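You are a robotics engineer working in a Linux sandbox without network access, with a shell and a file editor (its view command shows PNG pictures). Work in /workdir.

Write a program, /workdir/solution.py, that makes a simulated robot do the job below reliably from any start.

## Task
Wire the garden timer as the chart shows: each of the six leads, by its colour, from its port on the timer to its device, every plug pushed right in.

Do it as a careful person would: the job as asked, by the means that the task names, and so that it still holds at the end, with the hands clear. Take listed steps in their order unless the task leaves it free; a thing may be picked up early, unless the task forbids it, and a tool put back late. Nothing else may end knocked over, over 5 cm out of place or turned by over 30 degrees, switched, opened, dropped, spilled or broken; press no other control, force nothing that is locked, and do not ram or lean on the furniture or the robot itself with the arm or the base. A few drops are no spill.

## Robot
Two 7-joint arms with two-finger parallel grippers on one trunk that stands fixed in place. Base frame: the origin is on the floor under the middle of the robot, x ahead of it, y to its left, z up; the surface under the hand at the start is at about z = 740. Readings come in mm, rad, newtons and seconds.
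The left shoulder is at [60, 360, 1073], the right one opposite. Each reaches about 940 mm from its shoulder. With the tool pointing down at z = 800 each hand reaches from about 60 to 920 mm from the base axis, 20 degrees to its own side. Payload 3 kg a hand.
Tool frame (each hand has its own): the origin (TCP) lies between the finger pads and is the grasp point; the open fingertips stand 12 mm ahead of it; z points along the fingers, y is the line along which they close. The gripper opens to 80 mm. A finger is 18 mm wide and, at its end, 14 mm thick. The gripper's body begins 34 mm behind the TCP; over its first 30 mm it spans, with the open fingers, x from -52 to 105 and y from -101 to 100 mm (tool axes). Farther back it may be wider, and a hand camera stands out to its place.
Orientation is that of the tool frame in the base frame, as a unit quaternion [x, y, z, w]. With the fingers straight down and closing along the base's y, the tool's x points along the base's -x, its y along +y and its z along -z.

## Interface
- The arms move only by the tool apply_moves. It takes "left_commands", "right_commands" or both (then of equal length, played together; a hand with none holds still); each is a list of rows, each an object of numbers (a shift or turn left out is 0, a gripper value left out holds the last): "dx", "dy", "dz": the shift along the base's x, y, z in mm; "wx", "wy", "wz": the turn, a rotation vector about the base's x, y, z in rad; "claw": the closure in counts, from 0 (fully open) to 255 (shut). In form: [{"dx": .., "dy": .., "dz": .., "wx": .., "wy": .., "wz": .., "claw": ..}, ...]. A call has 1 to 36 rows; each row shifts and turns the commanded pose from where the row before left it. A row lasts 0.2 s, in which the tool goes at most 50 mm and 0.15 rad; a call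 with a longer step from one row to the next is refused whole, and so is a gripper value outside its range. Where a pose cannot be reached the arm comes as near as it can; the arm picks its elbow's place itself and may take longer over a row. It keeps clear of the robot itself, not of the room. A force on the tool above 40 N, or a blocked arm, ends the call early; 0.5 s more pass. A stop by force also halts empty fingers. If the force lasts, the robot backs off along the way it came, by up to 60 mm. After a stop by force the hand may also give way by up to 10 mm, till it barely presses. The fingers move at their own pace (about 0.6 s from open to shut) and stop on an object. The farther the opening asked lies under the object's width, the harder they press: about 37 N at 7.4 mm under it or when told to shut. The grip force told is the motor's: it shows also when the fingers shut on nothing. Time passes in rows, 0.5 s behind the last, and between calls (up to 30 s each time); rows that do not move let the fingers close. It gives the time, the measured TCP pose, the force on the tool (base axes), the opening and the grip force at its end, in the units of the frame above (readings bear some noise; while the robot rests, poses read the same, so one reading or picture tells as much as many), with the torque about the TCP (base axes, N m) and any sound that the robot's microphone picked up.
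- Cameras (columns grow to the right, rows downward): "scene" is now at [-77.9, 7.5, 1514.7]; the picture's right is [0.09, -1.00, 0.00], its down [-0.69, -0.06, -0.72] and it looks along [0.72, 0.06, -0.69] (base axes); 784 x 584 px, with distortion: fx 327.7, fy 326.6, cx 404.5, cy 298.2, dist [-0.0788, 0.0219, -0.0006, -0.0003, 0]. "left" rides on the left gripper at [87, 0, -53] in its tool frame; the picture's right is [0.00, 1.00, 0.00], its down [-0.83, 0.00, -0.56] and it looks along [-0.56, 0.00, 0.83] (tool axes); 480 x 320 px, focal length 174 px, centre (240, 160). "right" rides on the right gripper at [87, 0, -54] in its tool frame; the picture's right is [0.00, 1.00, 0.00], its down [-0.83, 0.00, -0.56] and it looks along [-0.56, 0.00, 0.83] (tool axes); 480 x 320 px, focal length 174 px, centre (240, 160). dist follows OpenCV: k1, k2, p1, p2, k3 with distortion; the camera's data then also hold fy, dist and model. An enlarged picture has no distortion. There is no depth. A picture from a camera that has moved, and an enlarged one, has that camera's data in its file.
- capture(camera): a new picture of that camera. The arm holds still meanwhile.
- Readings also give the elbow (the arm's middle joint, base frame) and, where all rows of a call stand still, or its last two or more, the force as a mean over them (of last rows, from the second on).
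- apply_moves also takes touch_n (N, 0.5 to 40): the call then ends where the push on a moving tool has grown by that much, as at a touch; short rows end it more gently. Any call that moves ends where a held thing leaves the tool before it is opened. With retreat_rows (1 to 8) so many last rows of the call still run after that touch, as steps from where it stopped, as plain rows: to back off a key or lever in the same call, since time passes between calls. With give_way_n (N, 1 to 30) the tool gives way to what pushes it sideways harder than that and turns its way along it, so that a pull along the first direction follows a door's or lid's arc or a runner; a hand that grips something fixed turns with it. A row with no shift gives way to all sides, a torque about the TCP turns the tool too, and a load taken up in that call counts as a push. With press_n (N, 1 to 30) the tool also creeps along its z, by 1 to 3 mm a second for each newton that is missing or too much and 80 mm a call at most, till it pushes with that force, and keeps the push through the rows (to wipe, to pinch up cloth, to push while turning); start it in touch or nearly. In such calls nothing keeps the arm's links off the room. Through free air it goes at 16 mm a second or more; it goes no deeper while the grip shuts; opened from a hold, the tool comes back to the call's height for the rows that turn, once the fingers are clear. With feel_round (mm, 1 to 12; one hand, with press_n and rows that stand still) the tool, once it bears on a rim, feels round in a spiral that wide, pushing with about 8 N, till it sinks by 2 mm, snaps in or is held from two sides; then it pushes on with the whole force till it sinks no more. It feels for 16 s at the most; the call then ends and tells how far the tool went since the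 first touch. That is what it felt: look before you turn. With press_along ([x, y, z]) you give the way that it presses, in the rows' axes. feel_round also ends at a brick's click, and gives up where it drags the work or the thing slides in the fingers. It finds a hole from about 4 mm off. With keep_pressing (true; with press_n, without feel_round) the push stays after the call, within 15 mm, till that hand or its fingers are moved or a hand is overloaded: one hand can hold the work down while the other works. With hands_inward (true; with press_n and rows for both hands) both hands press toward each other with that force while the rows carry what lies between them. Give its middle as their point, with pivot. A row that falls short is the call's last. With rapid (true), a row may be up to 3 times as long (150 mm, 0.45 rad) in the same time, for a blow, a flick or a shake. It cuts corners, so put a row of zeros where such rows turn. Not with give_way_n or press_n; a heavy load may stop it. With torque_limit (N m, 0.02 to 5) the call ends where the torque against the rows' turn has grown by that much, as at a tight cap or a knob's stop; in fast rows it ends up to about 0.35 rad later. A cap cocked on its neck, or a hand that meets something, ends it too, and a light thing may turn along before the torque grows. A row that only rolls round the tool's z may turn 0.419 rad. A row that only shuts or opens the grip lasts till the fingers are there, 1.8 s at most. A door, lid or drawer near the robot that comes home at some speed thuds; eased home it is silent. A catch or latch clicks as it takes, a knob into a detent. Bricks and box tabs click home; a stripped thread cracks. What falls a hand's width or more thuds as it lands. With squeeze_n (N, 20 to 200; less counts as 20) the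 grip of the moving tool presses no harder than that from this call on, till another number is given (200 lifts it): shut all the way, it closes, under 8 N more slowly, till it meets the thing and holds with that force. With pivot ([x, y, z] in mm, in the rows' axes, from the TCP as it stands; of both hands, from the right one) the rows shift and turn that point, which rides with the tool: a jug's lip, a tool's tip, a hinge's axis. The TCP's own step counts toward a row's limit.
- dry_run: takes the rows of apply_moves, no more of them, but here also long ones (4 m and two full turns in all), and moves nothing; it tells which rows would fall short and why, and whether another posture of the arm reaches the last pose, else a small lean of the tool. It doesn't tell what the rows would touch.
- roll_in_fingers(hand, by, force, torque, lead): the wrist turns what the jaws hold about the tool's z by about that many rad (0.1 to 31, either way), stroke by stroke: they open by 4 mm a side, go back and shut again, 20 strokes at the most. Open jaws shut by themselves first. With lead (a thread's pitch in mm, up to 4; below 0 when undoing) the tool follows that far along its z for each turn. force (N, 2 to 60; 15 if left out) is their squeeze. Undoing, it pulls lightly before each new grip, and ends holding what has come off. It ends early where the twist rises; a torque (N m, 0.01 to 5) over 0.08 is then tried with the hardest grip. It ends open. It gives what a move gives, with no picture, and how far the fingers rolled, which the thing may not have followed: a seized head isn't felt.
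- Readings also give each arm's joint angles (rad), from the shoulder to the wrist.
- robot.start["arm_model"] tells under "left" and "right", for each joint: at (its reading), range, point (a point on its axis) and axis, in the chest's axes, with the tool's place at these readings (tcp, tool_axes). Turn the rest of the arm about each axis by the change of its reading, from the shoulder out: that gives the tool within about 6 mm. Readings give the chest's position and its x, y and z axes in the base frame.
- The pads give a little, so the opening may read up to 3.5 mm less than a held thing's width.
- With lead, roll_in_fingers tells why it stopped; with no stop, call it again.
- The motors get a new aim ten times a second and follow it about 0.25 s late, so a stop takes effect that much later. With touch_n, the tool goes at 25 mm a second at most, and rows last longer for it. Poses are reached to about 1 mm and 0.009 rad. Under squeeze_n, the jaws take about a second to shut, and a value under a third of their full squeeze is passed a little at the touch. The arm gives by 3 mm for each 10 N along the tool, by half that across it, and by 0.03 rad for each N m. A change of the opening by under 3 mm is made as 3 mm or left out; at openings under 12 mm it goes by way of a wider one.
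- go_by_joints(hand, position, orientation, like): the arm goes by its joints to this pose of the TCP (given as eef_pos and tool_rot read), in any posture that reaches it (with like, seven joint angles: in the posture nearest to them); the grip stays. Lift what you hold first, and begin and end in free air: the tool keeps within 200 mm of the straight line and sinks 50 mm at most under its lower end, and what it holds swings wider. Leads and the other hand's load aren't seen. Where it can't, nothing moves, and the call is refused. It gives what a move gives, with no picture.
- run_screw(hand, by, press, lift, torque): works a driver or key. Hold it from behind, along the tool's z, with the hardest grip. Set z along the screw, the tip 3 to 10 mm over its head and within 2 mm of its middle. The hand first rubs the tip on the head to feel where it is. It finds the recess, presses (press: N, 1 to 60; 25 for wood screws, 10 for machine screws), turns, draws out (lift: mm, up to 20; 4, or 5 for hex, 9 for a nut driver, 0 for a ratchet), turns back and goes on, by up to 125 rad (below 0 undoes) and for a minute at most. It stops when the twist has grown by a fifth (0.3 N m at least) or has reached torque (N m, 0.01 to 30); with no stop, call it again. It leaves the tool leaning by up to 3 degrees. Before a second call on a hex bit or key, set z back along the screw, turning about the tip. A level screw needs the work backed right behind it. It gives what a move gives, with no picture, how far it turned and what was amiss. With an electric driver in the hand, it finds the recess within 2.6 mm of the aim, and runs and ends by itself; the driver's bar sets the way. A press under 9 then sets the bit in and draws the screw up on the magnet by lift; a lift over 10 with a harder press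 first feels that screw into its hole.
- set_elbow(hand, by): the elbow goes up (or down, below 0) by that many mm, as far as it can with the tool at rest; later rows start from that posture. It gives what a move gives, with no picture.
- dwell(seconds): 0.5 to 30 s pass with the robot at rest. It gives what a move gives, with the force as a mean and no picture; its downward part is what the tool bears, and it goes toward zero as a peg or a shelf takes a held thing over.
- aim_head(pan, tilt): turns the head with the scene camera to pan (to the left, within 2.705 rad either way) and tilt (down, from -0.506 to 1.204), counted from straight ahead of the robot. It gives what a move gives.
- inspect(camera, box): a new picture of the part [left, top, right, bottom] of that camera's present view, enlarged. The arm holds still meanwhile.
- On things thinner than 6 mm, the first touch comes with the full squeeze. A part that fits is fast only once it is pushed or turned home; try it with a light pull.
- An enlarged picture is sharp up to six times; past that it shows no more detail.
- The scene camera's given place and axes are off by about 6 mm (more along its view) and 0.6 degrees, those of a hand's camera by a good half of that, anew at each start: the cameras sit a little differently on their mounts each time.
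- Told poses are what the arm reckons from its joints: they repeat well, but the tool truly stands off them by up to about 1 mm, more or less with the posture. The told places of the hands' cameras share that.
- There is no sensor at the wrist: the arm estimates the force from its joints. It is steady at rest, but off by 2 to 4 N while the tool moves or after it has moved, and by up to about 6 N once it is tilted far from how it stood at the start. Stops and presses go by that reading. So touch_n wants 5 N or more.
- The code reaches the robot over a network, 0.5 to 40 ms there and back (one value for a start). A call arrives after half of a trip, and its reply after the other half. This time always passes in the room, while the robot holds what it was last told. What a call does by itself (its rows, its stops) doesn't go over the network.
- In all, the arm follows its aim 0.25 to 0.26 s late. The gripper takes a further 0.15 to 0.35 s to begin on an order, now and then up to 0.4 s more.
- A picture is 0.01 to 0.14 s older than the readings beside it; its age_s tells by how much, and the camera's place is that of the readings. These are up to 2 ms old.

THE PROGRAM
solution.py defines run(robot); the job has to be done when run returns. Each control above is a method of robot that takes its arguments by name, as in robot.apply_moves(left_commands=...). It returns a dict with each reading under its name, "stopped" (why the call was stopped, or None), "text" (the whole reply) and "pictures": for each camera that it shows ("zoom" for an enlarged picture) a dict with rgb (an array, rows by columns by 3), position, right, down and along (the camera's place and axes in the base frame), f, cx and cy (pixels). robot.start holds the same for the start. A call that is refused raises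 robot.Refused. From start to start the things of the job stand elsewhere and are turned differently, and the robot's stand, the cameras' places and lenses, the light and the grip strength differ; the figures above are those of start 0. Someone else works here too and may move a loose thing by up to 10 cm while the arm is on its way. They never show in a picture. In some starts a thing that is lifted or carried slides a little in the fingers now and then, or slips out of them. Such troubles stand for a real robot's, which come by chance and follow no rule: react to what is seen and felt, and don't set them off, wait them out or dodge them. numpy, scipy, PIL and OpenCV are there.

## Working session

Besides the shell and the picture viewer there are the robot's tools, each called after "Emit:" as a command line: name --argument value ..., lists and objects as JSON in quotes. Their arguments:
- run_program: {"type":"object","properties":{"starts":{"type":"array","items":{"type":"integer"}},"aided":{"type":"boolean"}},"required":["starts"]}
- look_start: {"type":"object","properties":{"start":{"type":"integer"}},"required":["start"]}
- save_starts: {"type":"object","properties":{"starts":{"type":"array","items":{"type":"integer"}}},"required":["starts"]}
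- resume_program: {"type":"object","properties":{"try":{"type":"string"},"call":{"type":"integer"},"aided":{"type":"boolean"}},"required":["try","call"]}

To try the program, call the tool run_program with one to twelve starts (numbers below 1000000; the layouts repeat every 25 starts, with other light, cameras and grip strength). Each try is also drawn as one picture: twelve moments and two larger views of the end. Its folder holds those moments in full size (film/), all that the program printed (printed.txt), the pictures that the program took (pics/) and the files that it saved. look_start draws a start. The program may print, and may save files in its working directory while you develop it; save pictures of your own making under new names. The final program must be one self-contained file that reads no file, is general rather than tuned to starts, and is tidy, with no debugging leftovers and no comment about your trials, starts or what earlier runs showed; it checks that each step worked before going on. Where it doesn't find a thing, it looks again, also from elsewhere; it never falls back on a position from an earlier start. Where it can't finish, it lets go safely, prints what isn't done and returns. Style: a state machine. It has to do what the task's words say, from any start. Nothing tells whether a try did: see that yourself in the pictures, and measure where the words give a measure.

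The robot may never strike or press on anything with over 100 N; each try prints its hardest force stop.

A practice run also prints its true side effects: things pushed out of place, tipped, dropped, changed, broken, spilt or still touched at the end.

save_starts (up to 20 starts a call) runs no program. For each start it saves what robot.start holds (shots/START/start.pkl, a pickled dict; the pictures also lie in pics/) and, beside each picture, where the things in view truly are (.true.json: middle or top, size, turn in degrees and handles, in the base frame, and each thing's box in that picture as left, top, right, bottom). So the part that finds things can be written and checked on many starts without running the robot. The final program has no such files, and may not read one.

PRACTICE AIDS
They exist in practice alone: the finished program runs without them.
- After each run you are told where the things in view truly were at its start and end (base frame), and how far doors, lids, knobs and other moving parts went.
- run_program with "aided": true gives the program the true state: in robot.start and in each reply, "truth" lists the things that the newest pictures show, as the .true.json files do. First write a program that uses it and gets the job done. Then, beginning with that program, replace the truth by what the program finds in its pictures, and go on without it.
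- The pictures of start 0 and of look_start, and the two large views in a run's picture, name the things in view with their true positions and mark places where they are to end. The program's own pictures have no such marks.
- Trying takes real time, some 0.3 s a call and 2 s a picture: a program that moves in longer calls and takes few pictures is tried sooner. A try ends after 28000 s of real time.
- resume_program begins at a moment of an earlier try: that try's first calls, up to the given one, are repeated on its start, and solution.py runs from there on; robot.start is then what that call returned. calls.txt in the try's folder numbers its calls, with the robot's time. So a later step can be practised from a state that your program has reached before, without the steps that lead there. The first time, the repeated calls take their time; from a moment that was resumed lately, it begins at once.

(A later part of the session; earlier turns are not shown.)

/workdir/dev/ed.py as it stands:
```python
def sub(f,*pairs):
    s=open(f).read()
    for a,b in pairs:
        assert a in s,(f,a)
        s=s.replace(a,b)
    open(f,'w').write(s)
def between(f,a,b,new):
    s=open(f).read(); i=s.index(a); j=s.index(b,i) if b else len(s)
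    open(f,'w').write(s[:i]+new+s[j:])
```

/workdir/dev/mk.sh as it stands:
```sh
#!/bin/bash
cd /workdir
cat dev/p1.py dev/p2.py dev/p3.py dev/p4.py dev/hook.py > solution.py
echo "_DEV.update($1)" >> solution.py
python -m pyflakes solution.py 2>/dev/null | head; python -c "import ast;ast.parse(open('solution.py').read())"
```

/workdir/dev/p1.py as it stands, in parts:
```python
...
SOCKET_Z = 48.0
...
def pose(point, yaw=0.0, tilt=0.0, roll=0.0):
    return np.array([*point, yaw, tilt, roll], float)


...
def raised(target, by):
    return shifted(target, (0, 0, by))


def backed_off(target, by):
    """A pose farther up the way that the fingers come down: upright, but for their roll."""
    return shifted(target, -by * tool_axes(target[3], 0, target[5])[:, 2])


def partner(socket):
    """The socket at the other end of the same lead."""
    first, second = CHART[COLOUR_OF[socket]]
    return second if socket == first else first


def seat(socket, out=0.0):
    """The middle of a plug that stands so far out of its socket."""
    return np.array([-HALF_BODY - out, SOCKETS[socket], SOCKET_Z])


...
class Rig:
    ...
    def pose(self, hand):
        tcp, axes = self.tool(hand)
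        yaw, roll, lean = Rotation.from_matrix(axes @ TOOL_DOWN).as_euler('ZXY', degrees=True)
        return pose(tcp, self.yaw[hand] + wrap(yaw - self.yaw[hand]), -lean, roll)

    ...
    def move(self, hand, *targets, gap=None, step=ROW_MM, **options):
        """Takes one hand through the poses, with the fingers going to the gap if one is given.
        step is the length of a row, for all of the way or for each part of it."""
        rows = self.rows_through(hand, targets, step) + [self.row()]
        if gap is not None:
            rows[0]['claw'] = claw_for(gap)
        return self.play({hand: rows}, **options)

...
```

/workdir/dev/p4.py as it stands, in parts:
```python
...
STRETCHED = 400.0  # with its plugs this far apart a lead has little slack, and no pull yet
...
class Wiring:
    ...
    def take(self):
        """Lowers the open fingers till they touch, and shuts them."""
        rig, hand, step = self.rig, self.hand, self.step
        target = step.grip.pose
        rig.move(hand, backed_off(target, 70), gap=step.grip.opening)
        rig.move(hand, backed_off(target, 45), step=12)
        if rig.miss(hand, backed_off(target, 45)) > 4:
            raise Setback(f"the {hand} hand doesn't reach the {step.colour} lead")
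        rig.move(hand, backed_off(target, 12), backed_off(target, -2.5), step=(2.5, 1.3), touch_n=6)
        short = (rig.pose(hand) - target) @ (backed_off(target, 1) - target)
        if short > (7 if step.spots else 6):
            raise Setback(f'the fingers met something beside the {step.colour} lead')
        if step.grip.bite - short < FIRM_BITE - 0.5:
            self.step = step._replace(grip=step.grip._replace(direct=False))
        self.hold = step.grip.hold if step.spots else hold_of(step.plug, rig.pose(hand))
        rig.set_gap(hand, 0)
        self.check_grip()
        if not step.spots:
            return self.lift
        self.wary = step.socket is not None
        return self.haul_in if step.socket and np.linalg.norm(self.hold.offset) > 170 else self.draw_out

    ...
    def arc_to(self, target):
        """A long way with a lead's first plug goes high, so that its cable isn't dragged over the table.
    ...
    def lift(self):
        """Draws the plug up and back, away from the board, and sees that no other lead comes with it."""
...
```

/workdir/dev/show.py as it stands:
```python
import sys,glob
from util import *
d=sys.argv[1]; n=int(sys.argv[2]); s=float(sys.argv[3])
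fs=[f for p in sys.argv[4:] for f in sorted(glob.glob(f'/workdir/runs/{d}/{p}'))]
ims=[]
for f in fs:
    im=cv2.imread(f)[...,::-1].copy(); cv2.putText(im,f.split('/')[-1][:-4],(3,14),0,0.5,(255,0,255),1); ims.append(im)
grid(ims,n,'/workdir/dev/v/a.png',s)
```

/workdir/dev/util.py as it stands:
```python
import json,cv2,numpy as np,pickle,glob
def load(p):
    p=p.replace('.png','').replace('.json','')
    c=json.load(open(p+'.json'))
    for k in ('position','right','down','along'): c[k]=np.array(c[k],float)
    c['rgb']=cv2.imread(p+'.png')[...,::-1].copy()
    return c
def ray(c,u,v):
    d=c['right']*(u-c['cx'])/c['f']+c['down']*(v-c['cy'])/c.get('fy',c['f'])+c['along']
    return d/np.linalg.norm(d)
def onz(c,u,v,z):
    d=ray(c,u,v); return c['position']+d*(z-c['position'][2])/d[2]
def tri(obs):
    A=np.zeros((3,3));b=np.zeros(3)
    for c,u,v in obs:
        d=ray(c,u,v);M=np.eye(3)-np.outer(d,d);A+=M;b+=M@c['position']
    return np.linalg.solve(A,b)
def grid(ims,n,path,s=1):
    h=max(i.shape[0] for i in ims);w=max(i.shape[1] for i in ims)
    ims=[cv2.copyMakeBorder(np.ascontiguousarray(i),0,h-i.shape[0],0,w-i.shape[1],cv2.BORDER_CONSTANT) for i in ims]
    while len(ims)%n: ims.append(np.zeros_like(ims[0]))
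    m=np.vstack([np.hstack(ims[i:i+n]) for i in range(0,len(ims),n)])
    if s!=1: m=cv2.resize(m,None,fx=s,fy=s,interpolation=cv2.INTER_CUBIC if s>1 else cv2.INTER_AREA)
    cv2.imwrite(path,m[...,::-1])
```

View /workdir/dev/v/a.png

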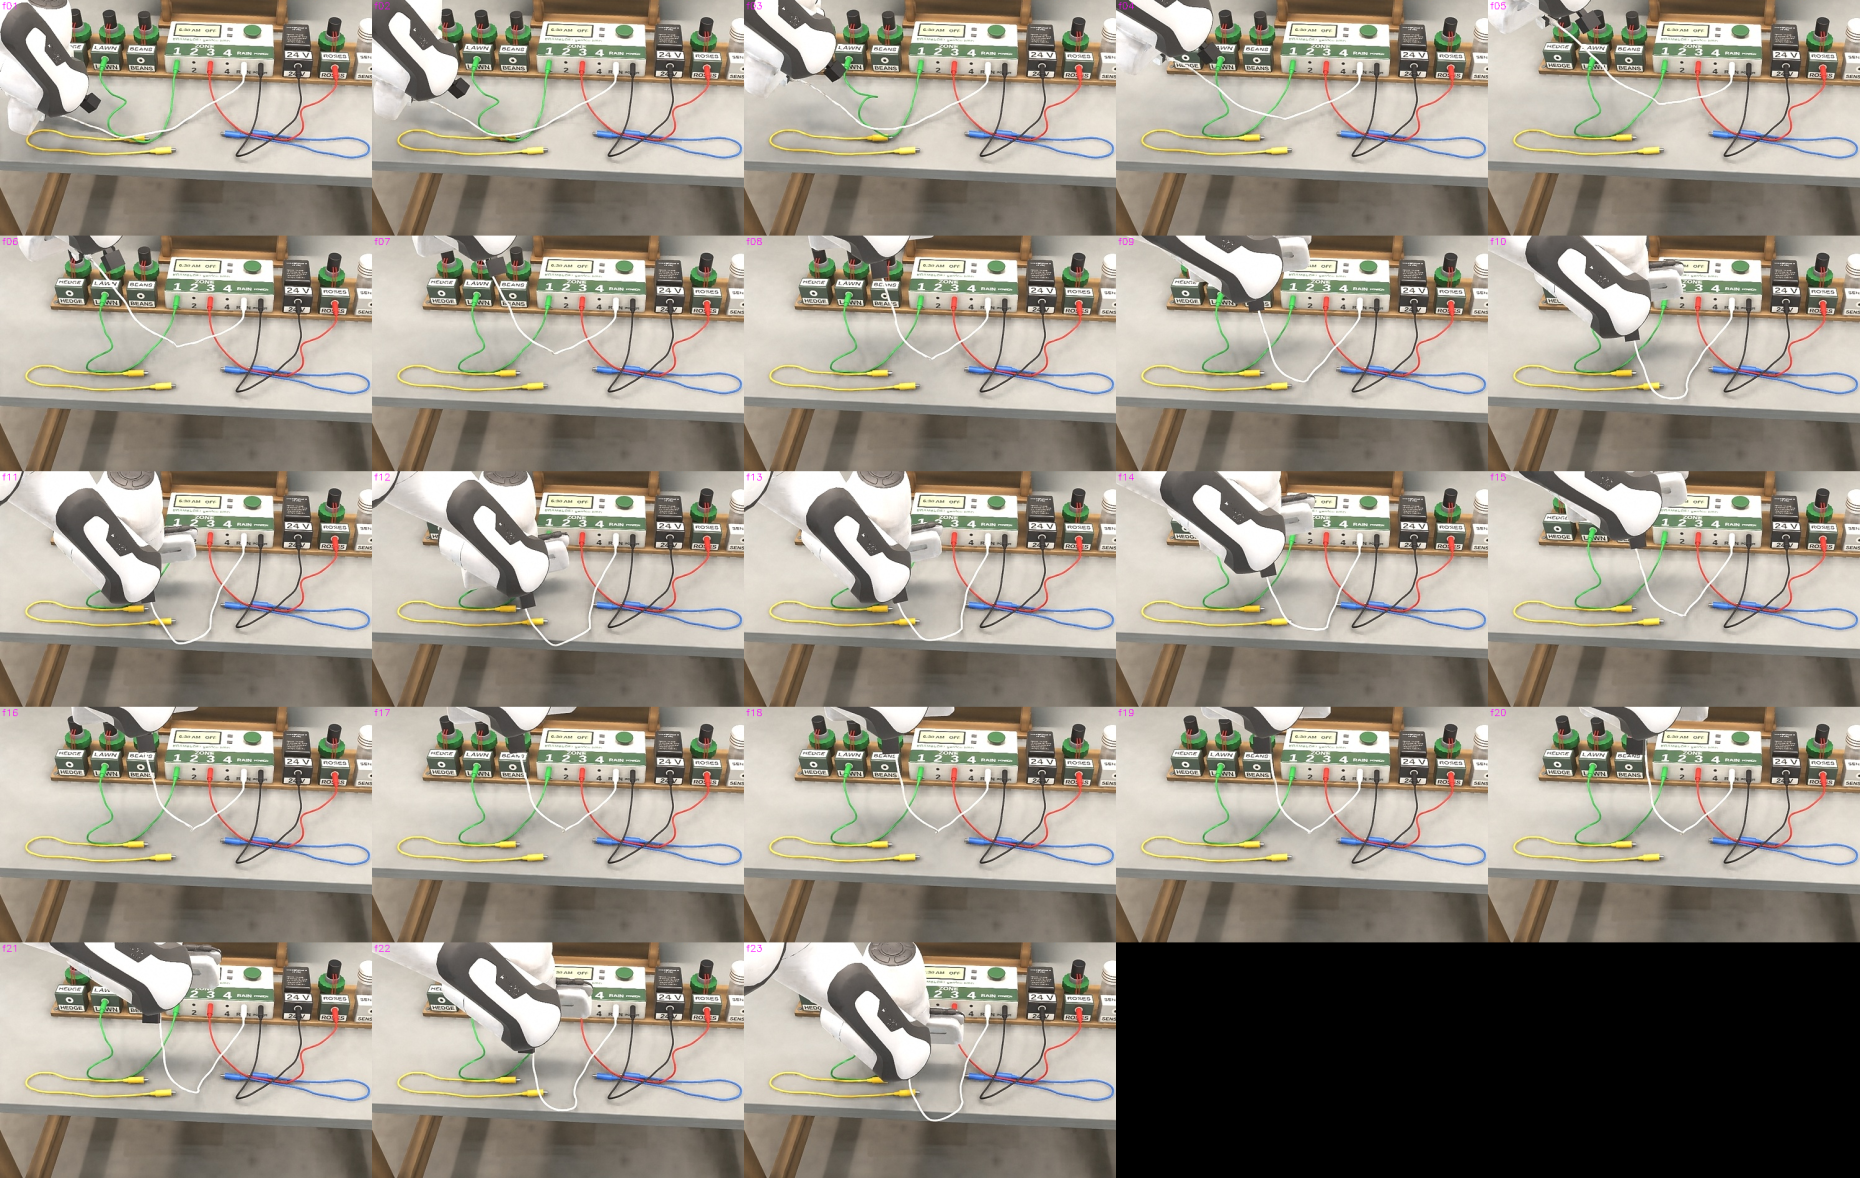

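```bash
cd /workdir/dev && python - <<'E'
from ed import *
between('p4.py','    def arc_to(self','    def lift(self','''    def arc_to(self, target):
        """A long way with a plug goes high, so that its cable doesn't sweep other leads over the table.
        If the other end is plugged in, the way bends round that and keeps the slack in the air."""
        here, anchor = self.rig.pose(self.hand), partner(self.step.socket)
        travel = np.linalg.norm(target[:2] - here[:2])
        if anchor not in self.plugged:
            return raised(0.6 * here + 0.4 * target, np.clip(travel / 2 - 100, 0, 120)), target
        way = np.linspace(here, target, 6)[1:]
        spans = np.linalg.norm(way[:, :2] - seat(anchor)[:2], axis=1)
        rises = np.sqrt(np.clip(STRETCHED ** 2 - spans ** 2, 0, min(travel, 220) ** 2))
        way[:, 2] = np.maximum(way[:, 2], SOCKET_Z + rises)
        return *way, target

''')
E
grep -A7 "survey R15" ../runs/037_start85/log.txt | cut -c1-220 | tail -7; ./mk.sh "stop=15,resume=('033_start80',13)"
```

```text
#587 t888 0s choose white->SENSOR left cost 5.9/5.9 RELAY-SHALLOW [-135.6, 138.1, 16.5, 25.0, 0.0, 0.0] plug [-135.6, 138.1, 6.0] h25 p0 s0.85 cover yel<whi1,gre1 blu<red2,bla1 
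#587 t895 5s approach white->SENSOR left cost 10.8/4.9 RELAY-SHALLOW [-139.3, 137.8, 17.5, 21.3, 6.7, 0.0] plug [-135.7, 139.2, 9.4] h21 p-9 s0.99 
#593 t904 12s take [-138.8, 137.0, 16.4, 21.1, 6.7, -0.1] gap 11.1 F [1.1, -1.4, 4.2]  
#597 t909 15s lift [-147.5, 134.6, 78.7, 21.4, 15.8, -0.0] gap 10.8 F [-0.4, -0.6, 0.7] TIPS:green,black TIPS:green 
#604 t938 78s lay_down [-147.3, 90.4, 15.2, -0.2, 15.7, 0.0] gap 10.8 F [-0.9, 0.6, 1.6]  
#625 t941 3s let_go  
#627 t944 8s survey R16 in 7 gre247:1.00/-2.3 gre90:0.99/-2.2 red18:1.00/-2.0 whi-54:1.00/-3.1 bla-90:0.97/-1.9 bla-169:1.00/-2.6 red-247:0.99/-2.6 | yel(-184,152,6 h-84 0.83) yel(-215,103,6 h-83 0.73) blu(-160,-90,6 h86
```

Emit:
resume_program --try "033_start80" --call 467

```text
start 80: the program ran to its end; ended at 914 s after 83 calls; force stops 0; side effects: none; picture: runs/038_start80/film.png
truly, at the start (base frame, mm): green lead middle [662.0, -256.0, 742.0]; green plug middle [652.0, -90.0, 746.0], turned 162.0 degrees; green plug middle [681.0, -152.0, 746.0], turned -2.0 degrees; yellow lead middle [581.0, 206.0, 742.0]; yellow plug middle [568.0, 38.0, 746.0], turned 172.0 degrees; yellow plug middle [601.0, 103.0, 746.0], turned 175.0 degrees; red lead middle [661.0, 183.0, 747.0]; red plug middle [728.0, 34.0, 746.0], turned -151.0 degrees; red plug middle [724.0, 107.0, 746.0], turned 32.0 degrees; blue lead middle [605.0, -330.0, 742.0]; blue plug middle [569.0, -163.0, 746.0], turned 17.0 degrees; blue plug middle [606.0, -233.0, 746.0], turned 16.0 degrees; white lead middle [682.0, 292.0, 742.0]; white plug middle [647.0, 128.0, 746.0], turned 173.0 degrees; white plug middle [688.0, 189.0, 746.0], turned 172.0 degrees; black lead middle [700.0, -168.0, 742.0]
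truly, at the end (base frame, mm): green lead middle [574.0, 91.0, 757.0]; green plug middle [762.0, 90.0, 787.0], turned 90.0 degrees; green plug middle [624.0, 49.0, 749.0], turned -112.0 degrees; yellow lead middle [586.0, 204.0, 742.0]; yellow plug middle [569.0, 38.0, 746.0], turned 3.0 degrees; yellow plug middle [598.0, 101.0, 746.0], turned 4.0 degrees; red lead middle [678.0, -115.0, 778.0]; red plug middle [762.0, 18.0, 787.0], turned -94.0 degrees; red plug middle [762.0, -247.0, 787.0], turned 91.0 degrees; blue lead middle [610.0, -324.0, 742.0]; blue plug middle [569.0, -162.0, 746.0], turned 19.0 degrees; blue plug middle [604.0, -220.0, 746.0], turned 19.0 degrees; white lead middle [549.0, 487.0, 752.0]; white plug middle [689.0, 463.0, 746.0], turned 121.0 degrees; white plug middle [658.0, 532.0, 746.0], turned 88.0 degrees; black lead middle [669.0, -74.0, 767.0]
lift: the blue lead comes up with the green plug
Not done: yellow to HEDGE, green to LAWN, blue to BEANS, yellow to ZONE 2, blue to ZONE 4, white to RAIN, white to SENSOR
rounds 15 troubles 1 t 912.5
```

```bash
cd /workdir/dev && cut -c1-200 ../runs/038_start80/log.txt; cp ../runs/037_start85/near15.jpg ../runs/038_start80/near85.jpg; python show.py 038_start80 1 0.8 'near85.jpg' 'top14.jpg' 'near14.jpg' 'top15.jpg'
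```

```text
#467 t804 8s survey R13 in 5 gre90:1.00/-2.1 red18:1.00/-1.6 bla-90:1.00/-2.3 bla-169:1.00/-2.2 red-247:1.00/-2.1 | gre(-144,-329,6 h-72 0.92) yel(-180,101,6 h-88 0.99) yel(-209,38,6 h-89 0.92) blu(-2
#481 t804 0s choose green->LAWN right cost 4.4/4.4 RELAY-SHALLOW [-145.4, -325.7, 16.5, -71.6, 0.0, 0.0] plug [-144.4, -328.5, 6.0] h-72 p0 s0.92 cover gre<blu1 blu<gre1 
#481 t812 5s approach green->LAWN right cost 8.5/4.1 RELAY-SHALLOW [-145.5, -324.2, 17.4, -71.6, 6.5, 0.0] plug [-144.2, -328.1, 7.4] h-72 p-2 s1.00 
#487 t822 9s take [-146.2, -323.1, 15.5, -71.4, 6.8, -0.3] gap 10.9 F [1.3, -0.4, -0.3]  
#491 t826 20s lift [-148.6, -315.8, 80.0, -71.4, 7.5, 0.2] gap 10.9 F [1.9, 1.3, -1.3] TIPS:blue TIPS:blue TIPS:blue !!! the blue lead comes up with the green plug
#496 t831 19s recover  
#498 t834 7s let_go  
#500 t851 16s survey R14 in 5 gre90:1.00/-2.3 red18:1.00/-1.7 bla-90:1.00/-2.6 bla-169:1.00/-2.5 red-247:1.00/-2.4 | gre(-143,-316,6 h-84 0.91) yel(-180,101,6 h-87 0.99) yel(-208,38,6 h-89 0.91) blu(-
#514 t851 0s choose green->LAWN right cost 9.1/7.6 RELAY-SHALLOW [-144.0, -305.0, 17.6, -84.0, 8.0, 0.0] plug [-142.9, -315.6, 6.0] h-84 p0 s0.91 cover  
#514 t859 6s approach green->LAWN right cost 16.4/5.9 RELAY-SHALLOW [-144.3, -304.6, 17.5, -83.9, 6.6, 0.0] plug [-143.2, -314.8, 6.7] h-84 p-1 s1.00 
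#520 t869 11s take [-143.7, -304.1, 17.2, -83.8, 6.6, -0.1] gap 10.5 F [-0.3, -2.0, 1.4]  
#524 t873 12s lift [-144.6, -297.2, 82.8, -84.0, 8.1, -0.1] gap 10.5 F [0.2, -0.8, -2.0] TIPS:blue,black TIPS:blue 
#529 t907 88s lay_down [-163.6, 50.4, 19.0, 0.0, 7.9, 0.2] gap 10.5 F [0.7, -0.1, -0.5]  
#534 t909 4s let_go  
#536 t912 9s survey R15 in 5 gre90:1.00/-2.0 red18:1.00/-1.8 bla-90:1.00/-2.4 bla-169:1.00/-2.3 red-247:1.00/-2.0 | gre(-153,49,10 h2 0.93) yel(-179,101,6 h-88 0.91) yel(-208,38,6 h-89 0.85) blu(-173,
```

View /workdir/dev/v/a.png

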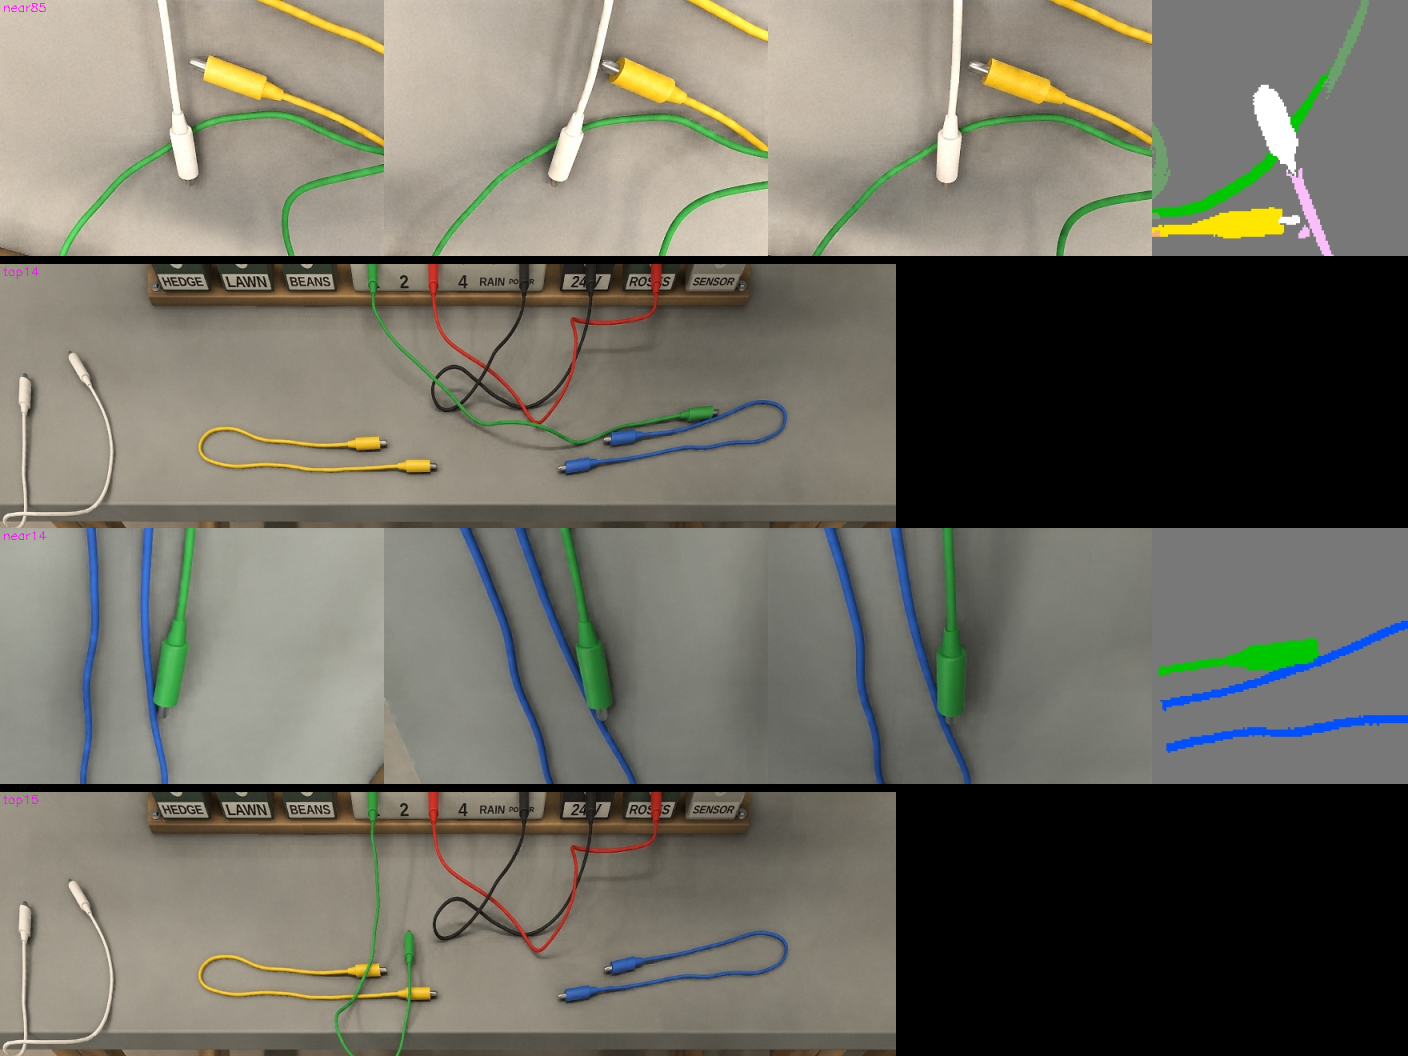

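```bash
cd /workdir/dev && python - <<'E'
from ed import *
sub('p4.py',("""        rig.move(hand, backed_off(target, 12), backed_off(target, -2.5), step=(2.5, 1.3), touch_n=6)
""","""        lowest = backed_off(target, 0 if step.grip.shallow else -2.5)
        rig.move(hand, backed_off(target, 12), lowest, step=(2.5, 1.3), touch_n=6)
"""),('"""Lowers the open fingers till they touch, and shuts them."""','"""Lowers the open fingers till they touch, or to just over a neighbouring cable, and shuts them."""'))
E
./mk.sh "stop=60"; rm -rf ../runs/00* ../runs/01* ../runs/02[0-8]*/survey*.pkl; du -sh ../runs
```

```text
7.0G	../runs
```

Emit:
run_program --starts '[100,101,102,103,104,105,106,107,108,109,110,111]'

```text
start 100: the program ran to its end; ended at 1778 s after 1055 calls; force stops 0; side effects: none; picture: runs/039_start100/film.png
truly, at the start (base frame, mm): green lead middle [658.0, -194.0, 742.0]; green plug middle [641.0, -27.0, 746.0], turned 174.0 degrees; green plug middle [677.0, -91.0, 746.0], turned -162.0 degrees; yellow lead middle [657.0, 251.0, 742.0]; yellow plug middle [638.0, 84.0, 746.0], turned 172.0 degrees; yellow plug middle [673.0, 148.0, 746.0], turned 175.0 degrees; red lead middle [720.0, 340.0, 742.0]; red plug middle [706.0, 173.0, 746.0], turned 177.0 degrees; red plug middle [739.0, 238.0, 746.0], turned 5.0 degrees; blue lead middle [593.0, -221.0, 742.0]; blue plug middle [569.0, -56.0, 746.0], turned 47.0 degrees; blue plug middle [606.0, -119.0, 746.0], turned 129.0 degrees; white lead middle [557.0, 270.0, 742.0]; white plug middle [596.0, 107.0, 746.0], turned -167.0 degrees; white plug middle [607.0, 179.0, 746.0], turned -165.0 degrees; black lead middle [697.0, -103.0, 746.0]
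truly, at the end (base frame, mm): green lead middle [654.0, 297.0, 761.0]; green plug middle [762.0, 190.0, 787.0], turned 89.0 degrees; green plug middle [762.0, 347.0, 787.0], turned -90.0 degrees; yellow lead middle [657.0, 287.0, 765.0]; yellow plug middle [762.0, 425.0, 787.0], turned -92.0 degrees; yellow plug middle [762.0, 154.0, 787.0], turned -91.0 degrees; red lead middle [665.0, -28.0, 770.0]; red plug middle [762.0, 118.0, 787.0], turned 91.0 degrees; red plug middle [762.0, -147.0, 787.0], turned 88.0 degrees; blue lead middle [665.0, 208.0, 758.0]; blue plug middle [762.0, 82.0, 787.0], turned 89.0 degrees; blue plug middle [762.0, 269.0, 787.0], turned -85.0 degrees; white lead middle [674.0, -96.0, 759.0]; white plug middle [761.0, 45.0, 786.0], turned -90.0 degrees; white plug middle [761.0, -225.0, 787.0], turned -92.0 degrees; black lead middle [677.0, -59.0, 759.0]
press_home: the fingers stand 0.0 mm apart behind RAIN
All twelve plugs are right in.
rounds 26 troubles 1 t 1778.2

start 101: the program ran to its end; ended at 1788 s after 1030 calls; force stops 0; side effects: none; picture: runs/039_start101/film.png
truly, at the start (base frame, mm): green lead middle [622.0, -255.0, 745.0]; green plug middle [606.0, -91.0, 746.0], turned 21.0 degrees; green plug middle [646.0, -153.0, 746.0], turned -175.0 degrees; yellow lead middle [623.0, 128.0, 745.0]; yellow plug middle [570.0, -33.0, 746.0], turned 166.0 degrees; yellow plug middle [616.0, 27.0, 746.0], turned 170.0 degrees; red lead middle [659.0, 115.0, 744.0]; red plug middle [720.0, -40.0, 746.0], turned -156.0 degrees; red plug middle [721.0, 29.0, 746.0], turned -159.0 degrees; blue lead middle [588.0, -344.0, 744.0]; blue plug middle [582.0, -178.0, 746.0], turned -9.0 degrees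; blue plug middle [618.0, -241.0, 746.0], turned -3.0 degrees; white lead middle [660.0, 109.0, 744.0]; white plug middle [643.0, -58.0, 746.0], turned 6.0 degrees; white plug middle [676.0, 8.0, 746.0], turned -6.0 degrees; black lead middle [637.0, -341.0, 742.0]
truly, at the end (base frame, mm): green lead middle [686.0, 87.0, 762.0]; green plug middle [762.0, 146.0, 787.0], turned -89.0 degrees; green plug middle [762.0, -10.0, 787.0], turned 51.0 degrees; yellow lead middle [671.0, 72.0, 759.0]; yellow plug middle [762.0, 225.0, 787.0], turned 91.0 degrees; yellow plug middle [762.0, -46.0, 787.0], turned -92.0 degrees; red lead middle [677.0, -223.0, 763.0]; red plug middle [762.0, -83.0, 787.0], turned 95.0 degrees; red plug middle [762.0, -347.0, 787.0], turned -92.0 degrees; blue lead middle [665.0, 4.0, 769.0]; blue plug middle [762.0, 70.0, 787.0], turned -93.0 degrees; blue plug middle [762.0, -118.0, 787.0], turned -93.0 degrees; white lead middle [659.0, -300.0, 768.0]; white plug middle [762.0, -154.0, 787.0], turned 92.0 degrees; white plug middle [761.0, -425.0, 786.0], turned -106.0 degrees; black lead middle [646.0, -192.0, 758.0]
survey: the green lead isn't seen where it was let go
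All twelve plugs are right in.
rounds 26 troubles 1 t 1788.1

start 102: the program ran to its end; ended at 1910 s after 1152 calls; force stops 1, the hardest at 40 N; side effects: none; picture: runs/039_start102/film.png
truly, at the start (base frame, mm): green lead middle [615.0, -331.0, 743.0]; green plug middle [641.0, -163.0, 746.0], turned -8.0 degrees; green plug middle [655.0, -239.0, 746.0], turned -8.0 degrees; yellow lead middle [593.0, 140.0, 742.0]; yellow plug middle [586.0, -28.0, 746.0], turned 175.0 degrees; yellow plug middle [616.0, 38.0, 746.0], turned 178.0 degrees; red lead middle [707.0, 185.0, 742.0]; red plug middle [724.0, 17.0, 746.0], turned -170.0 degrees; red plug middle [743.0, 89.0, 746.0], turned 18.0 degrees; blue lead middle [571.0, -354.0, 743.0]; blue plug middle [555.0, -189.0, 746.0], turned 3.0 degrees; blue plug middle [574.0, -250.0, 746.0], turned 13.0 degrees; white lead middle [646.0, 196.0, 742.0]; white plug middle [665.0, 30.0, 746.0], turned 63.0 degrees; white plug middle [685.0, 100.0, 746.0], turned -176.0 degrees; black lead middle [733.0, -311.0, 742.0]
truly, at the end (base frame, mm): green lead middle [655.0, 53.0, 782.0]; green plug middle [762.0, 147.0, 787.0], turned 91.0 degrees; green plug middle [762.0, -10.0, 787.0], turned -96.0 degrees; yellow lead middle [664.0, 76.0, 768.0]; yellow plug middle [762.0, 225.0, 787.0], turned 93.0 degrees; yellow plug middle [761.0, -46.0, 787.0], turned -92.0 degrees; red lead middle [661.0, -224.0, 769.0]; red plug middle [761.0, -82.0, 787.0], turned 92.0 degrees; red plug middle [762.0, -347.0, 787.0], turned -91.0 degrees; blue lead middle [682.0, 6.0, 766.0]; blue plug middle [762.0, -118.0, 787.0], turned 89.0 degrees; blue plug middle [761.0, 70.0, 787.0],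 turned -89.0 degrees; white lead middle [670.0, -294.0, 776.0]; white plug middle [762.0, -154.0, 787.0], turned 87.0 degrees; white plug middle [762.0, -425.0, 786.0], turned 93.0 degrees; black lead middle [660.0, -177.0, 764.0]
take: the fingers stand 0.0 mm apart on the blue lead
take: the fingers stand 11.8 mm apart on the green lead
take: the fingers stand 12.1 mm apart on the green lead
All twelve plugs are right in.
rounds 30 troubles 3 t 1909.9

start 103: the program ran to its end; ended at 1663 s after 1005 calls; force stops 0; side effects: none; picture: runs/039_start103/film.png
truly, at the start (base frame, mm): green lead middle [709.0, -293.0, 742.0]; green plug middle [680.0, -127.0, 746.0], turned 175.0 degrees; green plug middle [719.0, -189.0, 746.0], turned -178.0 degrees; yellow lead middle [539.0, 287.0, 740.0]; yellow plug middle [593.0, 128.0, 746.0], turned -155.0 degrees; yellow plug middle [596.0, 200.0, 746.0], turned -155.0 degrees; red lead middle [667.0, 253.0, 744.0]; red plug middle [708.0, 97.0, 746.0], turned -171.0 degrees; red plug middle [728.0, 167.0, 746.0], turned 13.0 degrees; blue lead middle [556.0, -245.0, 742.0]; blue plug middle [608.0, -86.0, 746.0], turned -23.0 degrees; blue plug middle [613.0, -159.0, 746.0], turned -21.0 degrees; white lead middle [684.0, 270.0, 742.0]; white plug middle [651.0, 106.0, 746.0], turned 171.0 degrees; white plug middle [691.0, 167.0, 746.0], turned 145.0 degrees; black lead middle [682.0, -145.0, 743.0]
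truly, at the end (base frame, mm): green lead middle [652.0, 198.0, 764.0]; green plug middle [761.0, 90.0, 787.0], turned 89.0 degrees; green plug middle [762.0, 247.0, 787.0], turned 90.0 degrees; yellow lead middle [650.0, 176.0, 761.0]; yellow plug middle [762.0, 325.0, 787.0], turned -89.0 degrees; yellow plug middle [762.0, 54.0, 787.0], turned -67.0 degrees; red lead middle [660.0, -124.0, 772.0]; red plug middle [762.0, 18.0, 787.0], turned 95.0 degrees; red plug middle [762.0, -247.0, 787.0], turned -93.0 degrees; blue lead middle [645.0, 88.0, 767.0]; blue plug middle [762.0, -18.0, 786.0], turned -91.0 degrees; blue plug middle [762.0, 169.0, 787.0], turned -88.0 degrees; white lead middle [669.0, -194.0, 776.0]; white plug middle [762.0, -54.0, 787.0], turned 86.0 degrees; white plug middle [762.0, -325.0, 787.0], turned 90.0 degrees; black lead middle [635.0, -130.0, 759.0]
All twelve plugs are right in.
rounds 24 troubles 0 t 1663.4

start 104: the program ran to its end; ended at 1789 s after 1115 calls; force stops 2, the hardest at 40 N; side effects: none; picture: runs/039_start104/film.png
truly, at the start (base frame, mm): green lead middle [679.0, -238.0, 747.0]; green plug middle [631.0, -73.0, 746.0], turned -163.0 degrees; green plug middle [666.0, -147.0, 746.0], turned -175.0 degrees; yellow lead middle [602.0, 232.0, 742.0]; yellow plug middle [590.0, 64.0, 746.0], turned 174.0 degrees; yellow plug middle [622.0, 129.0, 746.0], turned 176.0 degrees; red lead middle [711.0, 159.0, 742.0]; red plug middle [687.0, -7.0, 746.0], turned 173.0 degrees; red plug middle [724.0, 56.0, 746.0], turned 1.0 degrees; blue lead middle [569.0, -258.0, 742.0]; blue plug middle [551.0, -91.0, 746.0], turned 10.0 degrees; blue plug middle [585.0, -155.0, 746.0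], turned 152.0 degrees; white lead middle [644.0, 232.0, 742.0]; white plug middle [645.0, 64.0, 746.0], turned -168.0 degrees; white plug middle [657.0, 136.0, 746.0], turned -165.0 degrees; black lead middle [705.0, -255.0, 742.0]
truly, at the end (base frame, mm): green lead middle [652.0, 90.0, 767.0]; green plug middle [762.0, 197.0, 787.0], turned 87.0 degrees; green plug middle [762.0, 40.0, 787.0], turned -92.0 degrees; yellow lead middle [665.0, 133.0, 768.0]; yellow plug middle [761.0, 275.0, 786.0], turned 94.0 degrees; yellow plug middle [761.0, 4.0, 787.0], turned -92.0 degrees; red lead middle [669.0, -175.0, 761.0]; red plug middle [761.0, -33.0, 786.0], turned -100.0 degrees; red plug middle [762.0, -297.0, 787.0], turned 92.0 degrees; blue lead middle [658.0, 50.0, 758.0]; blue plug middle [762.0, -68.0, 787.0], turned 89.0 degrees; blue plug middle [762.0, 119.0, 787.0], turned 90.0 degrees; white lead middle [668.0, -254.0, 769.0]; white plug middle [761.0, -104.0, 787.0], turned 94.0 degrees; white plug middle [761.0, -375.0, 786.0], turned 102.0 degrees; black lead middle [652.0, -134.0, 762.0]
take: the fingers met something beside the white lead
take: the fingers met something beside the white lead
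take: the fingers met something beside the white lead
take: the fingers stand 10.8 mm apart on the white lead
All twelve plugs are right in.
rounds 28 troubles 4 t 1788.6

start 105: the program ran to its end; ended at 1669 s after 1027 calls; force stops 0; side effects: none; picture: runs/039_start105/film.png
truly, at the start (base frame, mm): green lead middle [662.0, -256.0, 742.0]; green plug middle [652.0, -90.0, 746.0], turned 162.0 degrees; green plug middle [681.0, -152.0, 746.0], turned -2.0 degrees; yellow lead middle [581.0, 206.0, 742.0]; yellow plug middle [568.0, 38.0, 746.0], turned 172.0 degrees; yellow plug middle [601.0, 103.0, 746.0], turned 175.0 degrees; red lead middle [661.0, 183.0, 747.0]; red plug middle [728.0, 34.0, 746.0], turned -151.0 degrees; red plug middle [724.0, 107.0, 746.0], turned 32.0 degrees; blue lead middle [605.0, -330.0, 742.0]; blue plug middle [569.0, -163.0, 746.0], turned 17.0 degrees; blue plug middle [606.0, -233.0, 746.0], turned 16.0 degrees; white lead middle [682.0, 292.0, 742.0]; white plug middle [647.0, 128.0, 746.0], turned 173.0 degrees; white plug middle [688.0, 189.0, 746.0], turned 172.0 degrees; black lead middle [700.0, -168.0, 742.0]
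truly, at the end (base frame, mm): green lead middle [662.0, 207.0, 760.0]; green plug middle [762.0, 90.0, 787.0], turned 89.0 degrees; green plug middle [762.0, 247.0, 787.0], turned 93.0 degrees; yellow lead middle [667.0, 175.0, 769.0]; yellow plug middle [762.0, 325.0, 787.0], turned 91.0 degrees; yellow plug middle [761.0, 54.0, 787.0], turned -92.0 degrees; red lead middle [664.0, -116.0, 774.0]; red plug middle [762.0, 17.0, 787.0], turned -95.0 degrees; red plug middle [762.0, -247.0, 787.0], turned -95.0 degrees; blue lead middle [655.0, 97.0, 761.0]; blue plug middle [762.0, -18.0, 787.0], turned 88.0 degrees; blue plug middle [762.0, 169.0, 787.0], turned -88.0 degrees; white lead middle [671.0, -202.0, 773.0]; white plug middle [762.0, -54.0, 787.0], turned 91.0 degrees; white plug middle [762.0, -325.0, 786.0], turned 100.0 degrees; black lead middle [644.0, -125.0, 765.0]
All twelve plugs are right in.
rounds 24 troubles 0 t 1668.7

start 106: the program ran to its end; ended at 1661 s after 977 calls; force stops 0; side effects: none; picture: runs/039_start106/film.png
truly, at the start (base frame, mm): green lead middle [665.0, -236.0, 744.0]; green plug middle [621.0, -73.0, 746.0], turned 12.0 degrees; green plug middle [665.0, -134.0, 746.0], turned 8.0 degrees; yellow lead middle [539.0, 200.0, 742.0]; yellow plug middle [567.0, 35.0, 746.0], turned -166.0 degrees; yellow plug middle [582.0, 106.0, 746.0], turned -166.0 degrees; red lead middle [718.0, 215.0, 742.0]; red plug middle [718.0, 47.0, 746.0], turned -178.0 degrees; red plug middle [745.0, 115.0, 746.0], turned 10.0 degrees; blue lead middle [579.0, -313.0, 742.0]; blue plug middle [578.0, -145.0, 746.0], turned 5.0 degrees; blue plug middle [606.0, -212.0, 746.0], turned 146.0 degrees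; white lead middle [632.0, 183.0, 742.0]; white plug middle [658.0, 17.0, 746.0], turned -169.0 degrees; white plug middle [674.0, 88.0, 746.0], turned -170.0 degrees; black lead middle [695.0, -314.0, 742.0]
truly, at the end (base frame, mm): green lead middle [648.0, 133.0, 762.0]; green plug middle [762.0, 40.0, 787.0], turned -90.0 degrees; green plug middle [762.0, 196.0, 787.0], turned 91.0 degrees; yellow lead middle [651.0, 125.0, 759.0]; yellow plug middle [762.0, 274.0, 787.0], turned -86.0 degrees; yellow plug middle [761.0, 4.0, 787.0], turned 55.0 degrees; red lead middle [662.0, -175.0, 769.0]; red plug middle [761.0, -33.0, 787.0], turned 92.0 degrees; red plug middle [762.0, -297.0, 787.0], turned -88.0 degrees; blue lead middle [653.0, 44.0, 764.0]; blue plug middle [762.0, -68.0, 787.0], turned 88.0 degrees; blue plug middle [762.0, 119.0, 787.0], turned -88.0 degrees; white lead middle [671.0, -251.0, 769.0]; white plug middle [762.0, -104.0, 787.0], turned 90.0 degrees; white plug middle [761.0, -375.0, 787.0], turned 90.0 degrees; black lead middle [654.0, -131.0, 761.0]
press_home: the fingers stand 1.9 mm apart behind RAIN
All twelve plugs are right in.
rounds 24 troubles 1 t 1660.9

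start 107: the program ran to its end; ended at 1732 s after 1040 calls; force stops 1, the hardest at 48 N; side effects: none; picture: runs/039_start107/film.png
truly, at the start (base frame, mm): green lead middle [652.0, -214.0, 742.0]; green plug middle [620.0, -49.0, 746.0], turned 177.0 degrees; green plug middle [660.0, -110.0, 746.0], turned -177.0 degrees; yellow lead middle [603.0, 282.0, 742.0]; yellow plug middle [575.0, 116.0, 746.0], turned 166.0 degrees; yellow plug middle [613.0, 178.0, 746.0], turned 176.0 degrees; red lead middle [697.0, 243.0, 743.0]; red plug middle [724.0, 87.0, 746.0], turned 26.0 degrees; red plug middle [742.0, 139.0, 746.0], turned -178.0 degrees; blue lead middle [572.0, -232.0, 742.0]; blue plug middle [574.0, -64.0, 746.0], turned 4.0 degrees; blue plug middle [600.0, -132.0, 746.0], turned 145.0 degrees; white lead middle [656.0, 192.0, 743.0]; white plug middle [653.0, 17.0, 746.0], turned -180.0 degrees; white plug middle [683.0, 101.0, 746.0], turned -179.0 degrees; black lead middle [710.0, -252.0, 742.0]
truly, at the end (base frame, mm): green lead middle [652.0, 199.0, 767.0]; green plug middle [762.0, 90.0, 787.0], turned 91.0 degrees; green plug middle [762.0, 247.0, 787.0], turned 91.0 degrees; yellow lead middle [671.0, 171.0, 764.0]; yellow plug middle [762.0, 325.0, 787.0], turned 92.0 degrees; yellow plug middle [762.0, 54.0, 787.0], turned -95.0 degrees; red lead middle [661.0, -130.0, 773.0]; red plug middle [762.0, 18.0, 787.0], turned 90.0 degrees; red plug middle [761.0, -247.0, 787.0], turned -89.0 degrees; blue lead middle [694.0, 137.0, 770.0]; blue plug middle [761.0, -18.0, 786.0], turned 90.0 degrees; blue plug middle [761.0, 169.0, 786.0], turned 73.0 degrees; white lead middle [688.0, -209.0,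 760.0]; white plug middle [762.0, -54.0, 787.0], turned 90.0 degrees; white plug middle [761.0, -325.0, 787.0], turned -93.0 degrees; black lead middle [647.0, -91.0, 760.0]
survey: an arm was held up on its way
press_home: the fingers stand 0.0 mm apart behind ROSES
No plug is seen in ROSES.
All twelve plugs are right in.
rounds 26 troubles 2 t 1732.0

start 108: the program ran to its end; ended at 1629 s after 998 calls; force stops 0; side effects: none; picture: runs/039_start108/film.png
truly, at the start (base frame, mm): green lead middle [647.0, -284.0, 742.0]; green plug middle [644.0, -116.0, 746.0], turned 167.0 degrees; green plug middle [673.0, -183.0, 746.0], turned 173.0 degrees; yellow lead middle [521.0, 153.0, 732.0]; yellow plug middle [576.0, -4.0, 746.0], turned -154.0 degrees; yellow plug middle [577.0, 69.0, 746.0], turned -154.0 degrees; red lead middle [707.0, 233.0, 742.0]; red plug middle [707.0, 66.0, 746.0], turned -177.0 degrees; red plug middle [734.0, 133.0, 746.0], turned 10.0 degrees; blue lead middle [548.0, -356.0, 742.0]; blue plug middle [573.0, -190.0, 746.0], turned -13.0 degrees; blue plug middle [590.0, -261.0, 746.0], turned -13.0 degrees; white lead middle [652.0, 166.0, 742.0]; white plug middle [624.0, 0.0, 746.0], turned 165.0 degrees; white plug middle [662.0, 62.0, 746.0], turned 176.0 degrees; black lead middle [710.0, -173.0, 742.0]
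truly, at the end (base frame, mm): green lead middle [646.0, 133.0, 766.0]; green plug middle [762.0, 40.0, 787.0], turned 87.0 degrees; green plug middle [762.0, 197.0, 787.0], turned -89.0 degrees; yellow lead middle [683.0, 125.0, 762.0]; yellow plug middle [762.0, 275.0, 787.0], turned -72.0 degrees; yellow plug middle [762.0, 4.0, 787.0], turned 94.0 degrees; red lead middle [666.0, -177.0, 769.0]; red plug middle [761.0, -33.0, 787.0], turned 92.0 degrees; red plug middle [762.0, -297.0, 787.0], turned 90.0 degrees; blue lead middle [670.0, 63.0, 769.0]; blue plug middle [761.0, -68.0, 787.0], turned -89.0 degrees; blue plug middle [762.0, 119.0, 787.0], turned 90.0 degrees; white lead middle [671.0, -254.0, 771.0]; white plug middle [761.0, -104.0, 787.0], turned 91.0 degrees; white plug middle [762.0, -375.0, 787.0], turned 90.0 degrees; black lead middle [655.0, -134.0, 763.0]
All twelve plugs are right in.
rounds 23 troubles 0 t 1628.7

start 109: the program ran to its end; ended at 1746 s after 1056 calls; force stops 0; side effects: none; picture: runs/039_start109/film.png
truly, at the start (base frame, mm): green lead middle [619.0, -195.0, 742.0]; green plug middle [646.0, -29.0, 746.0], turned 156.0 degrees; green plug middle [662.0, -100.0, 746.0], turned 163.0 degrees; yellow lead middle [598.0, 314.0, 744.0]; yellow plug middle [595.0, 146.0, 746.0], turned -175.0 degrees; yellow plug middle [618.0, 212.0, 746.0], turned -174.0 degrees; red lead middle [716.0, 222.0, 742.0]; red plug middle [718.0, 55.0, 746.0], turned -178.0 degrees; red plug middle [745.0, 123.0, 746.0], turned 10.0 degrees; blue lead middle [539.0, -248.0, 742.0]; blue plug middle [562.0, -82.0, 746.0], turned -13.0 degrees; blue plug middle [580.0, -152.0, 746.0], turned -13.0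 degrees; white lead middle [634.0, 310.0, 742.0]; white plug middle [662.0, 147.0, 746.0], turned 9.0 degrees; white plug middle [675.0, 215.0, 746.0], turned -172.0 degrees; black lead middle [680.0, -213.0, 742.0]
truly, at the end (base frame, mm): green lead middle [656.0, 201.0, 761.0]; green plug middle [762.0, 90.0, 787.0], turned 89.0 degrees; green plug middle [762.0, 247.0, 787.0], turned 89.0 degrees; yellow lead middle [695.0, 181.0, 763.0]; yellow plug middle [762.0, 54.0, 787.0], turned -89.0 degrees; yellow plug middle [761.0, 325.0, 786.0], turned -86.0 degrees; red lead middle [667.0, -125.0, 768.0]; red plug middle [762.0, 17.0, 787.0], turned 91.0 degrees; red plug middle [762.0, -247.0, 787.0], turned -90.0 degrees; blue lead middle [643.0, 89.0, 767.0]; blue plug middle [762.0, -18.0, 787.0], turned -90.0 degrees; blue plug middle [762.0, 169.0, 787.0], turned -89.0 degrees; white lead middle [657.0, -191.0, 765.0]; white plug middle [761.0, -55.0, 787.0], turned 93.0 degrees; white plug middle [761.0, -325.0, 786.0], turned -95.0 degrees; black lead middle [655.0, -73.0, 768.0]
approach: the fingers have no room at the red lead
approach: the fingers have no room at the red lead
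approach: the fingers have no room at the red lead
All twelve plugs are right in.
rounds 26 troubles 3 t 1745.9

start 110: the program ran to its end; ended at 1782 s after 1050 calls; force stops 0; side effects: none; picture: runs/039_start110/film.png
truly, at the start (base frame, mm): green lead middle [641.0, -215.0, 742.0]; green plug middle [641.0, -42.0, 746.0], turned 173.0 degrees; green plug middle [656.0, -121.0, 746.0], turned 177.0 degrees; yellow lead middle [574.0, 302.0, 742.0]; yellow plug middle [550.0, 136.0, 746.0], turned 177.0 degrees; yellow plug middle [587.0, 199.0, 746.0], turned -180.0 degrees; red lead middle [684.0, 240.0, 742.0]; red plug middle [713.0, 74.0, 746.0], turned -167.0 degrees; red plug middle [728.0, 146.0, 746.0], turned 23.0 degrees; blue lead middle [594.0, -138.0, 742.0]; blue plug middle [573.0, 28.0, 746.0], turned 44.0 degrees; blue plug middle [608.0, -36.0, 746.0], turned 128.0 degrees; white lead middle [630.0, 208.0, 742.0]; white plug middle [648.0, 41.0, 746.0], turned 148.0 degrees; white plug middle [668.0, 112.0, 746.0], turned -173.0 degrees; black lead middle [737.0, -175.0, 748.0]
truly, at the end (base frame, mm): green lead middle [644.0, 209.0, 776.0]; green plug middle [761.0, 140.0, 787.0], turned 86.0 degrees; green plug middle [762.0, 296.0, 787.0], turned -87.0 degrees; yellow lead middle [672.0, 220.0, 762.0]; yellow plug middle [762.0, 374.0, 786.0], turned 95.0 degrees; yellow plug middle [762.0, 104.0, 787.0], turned -93.0 degrees; red lead middle [671.0, -82.0, 765.0]; red plug middle [762.0, 67.0, 787.0], turned 92.0 degrees; red plug middle [762.0, -197.0, 787.0], turned -91.0 degrees; blue lead middle [663.0, 158.0, 759.0]; blue plug middle [762.0, 32.0, 787.0], turned 89.0 degrees; blue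 plug middle [762.0, 219.0, 787.0], turned 90.0 degrees; white lead middle [683.0, -137.0, 780.0]; white plug middle [761.0, -4.0, 787.0], turned -67.0 degrees; white plug middle [762.0, -276.0, 787.0], turned -90.0 degrees; black lead middle [652.0, -126.0, 772.0]
All twelve plugs are right in.
rounds 25 troubles 0 t 1781.6

start 111: the program ran to its end; ended at 1736 s after 1059 calls; force stops 0; side effects: none; picture: runs/039_start111/film.png
truly, at the start (base frame, mm): green lead middle [646.0, -384.0, 743.0]; green plug middle [636.0, -214.0, 746.0], turned 2.0 degrees; green plug middle [667.0, -286.0, 746.0], turned -5.0 degrees; yellow lead middle [524.0, 131.0, 733.0]; yellow plug middle [555.0, -33.0, 746.0], turned -165.0 degrees; yellow plug middle [570.0, 41.0, 746.0], turned -162.0 degrees; red lead middle [680.0, 25.0, 742.0]; red plug middle [625.0, -133.0, 746.0], turned 161.0 degrees; red plug middle [673.0, -78.0, 746.0], turned -12.0 degrees; blue lead middle [619.0, -400.0, 743.0]; blue plug middle [565.0, -237.0, 746.0], turned 19.0 degrees; blue plug middle [612.0, -302.0, 746.0], turned -163.0 degrees; white lead middle [578.0, 108.0, 742.0]; white plug middle [620.0, -54.0, 746.0], turned 29.0 degrees; white plug middle [630.0, 18.0, 746.0], turned -165.0 degrees; black lead middle [713.0, -330.0, 742.0]
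truly, at the end (base frame, mm): green lead middle [669.0, 37.0, 778.0]; green plug middle [762.0, 147.0, 787.0], turned 91.0 degrees; green plug middle [761.0, -10.0, 787.0], turned -95.0 degrees; yellow lead middle [659.0, 88.0, 762.0]; yellow plug middle [762.0, 224.0, 787.0], turned -87.0 degrees; yellow plug middle [761.0, -46.0, 787.0], turned -84.0 degrees; red lead middle [664.0, -216.0, 768.0]; red plug middle [761.0, -82.0, 787.0], turned 101.0 degrees; red plug middle [762.0, -347.0, 787.0], turned -92.0 degrees; blue lead middle [671.0, -13.0, 769.0]; blue plug middle [762.0, 69.0, 787.0], turned -90.0 degrees; blue plug middle [762.0, -118.0, 787.0], turned -95.0 degrees; white lead middle [661.0, -295.0, 767.0]; white plug middle [762.0, -154.0, 787.0], turned 92.0 degrees; white plug middle [761.0, -425.0, 786.0], turned -94.0 degrees; black lead middle [651.0, -186.0, 761.0]
approach: the yellow plug isn't seen where it was
approach: the yellow plug isn't seen where it was
lift: the blue lead comes up with the red plug
draw_out: the red lead was held up
All twelve plugs are right in.
rounds 26 troubles 4 t 1735.7
```

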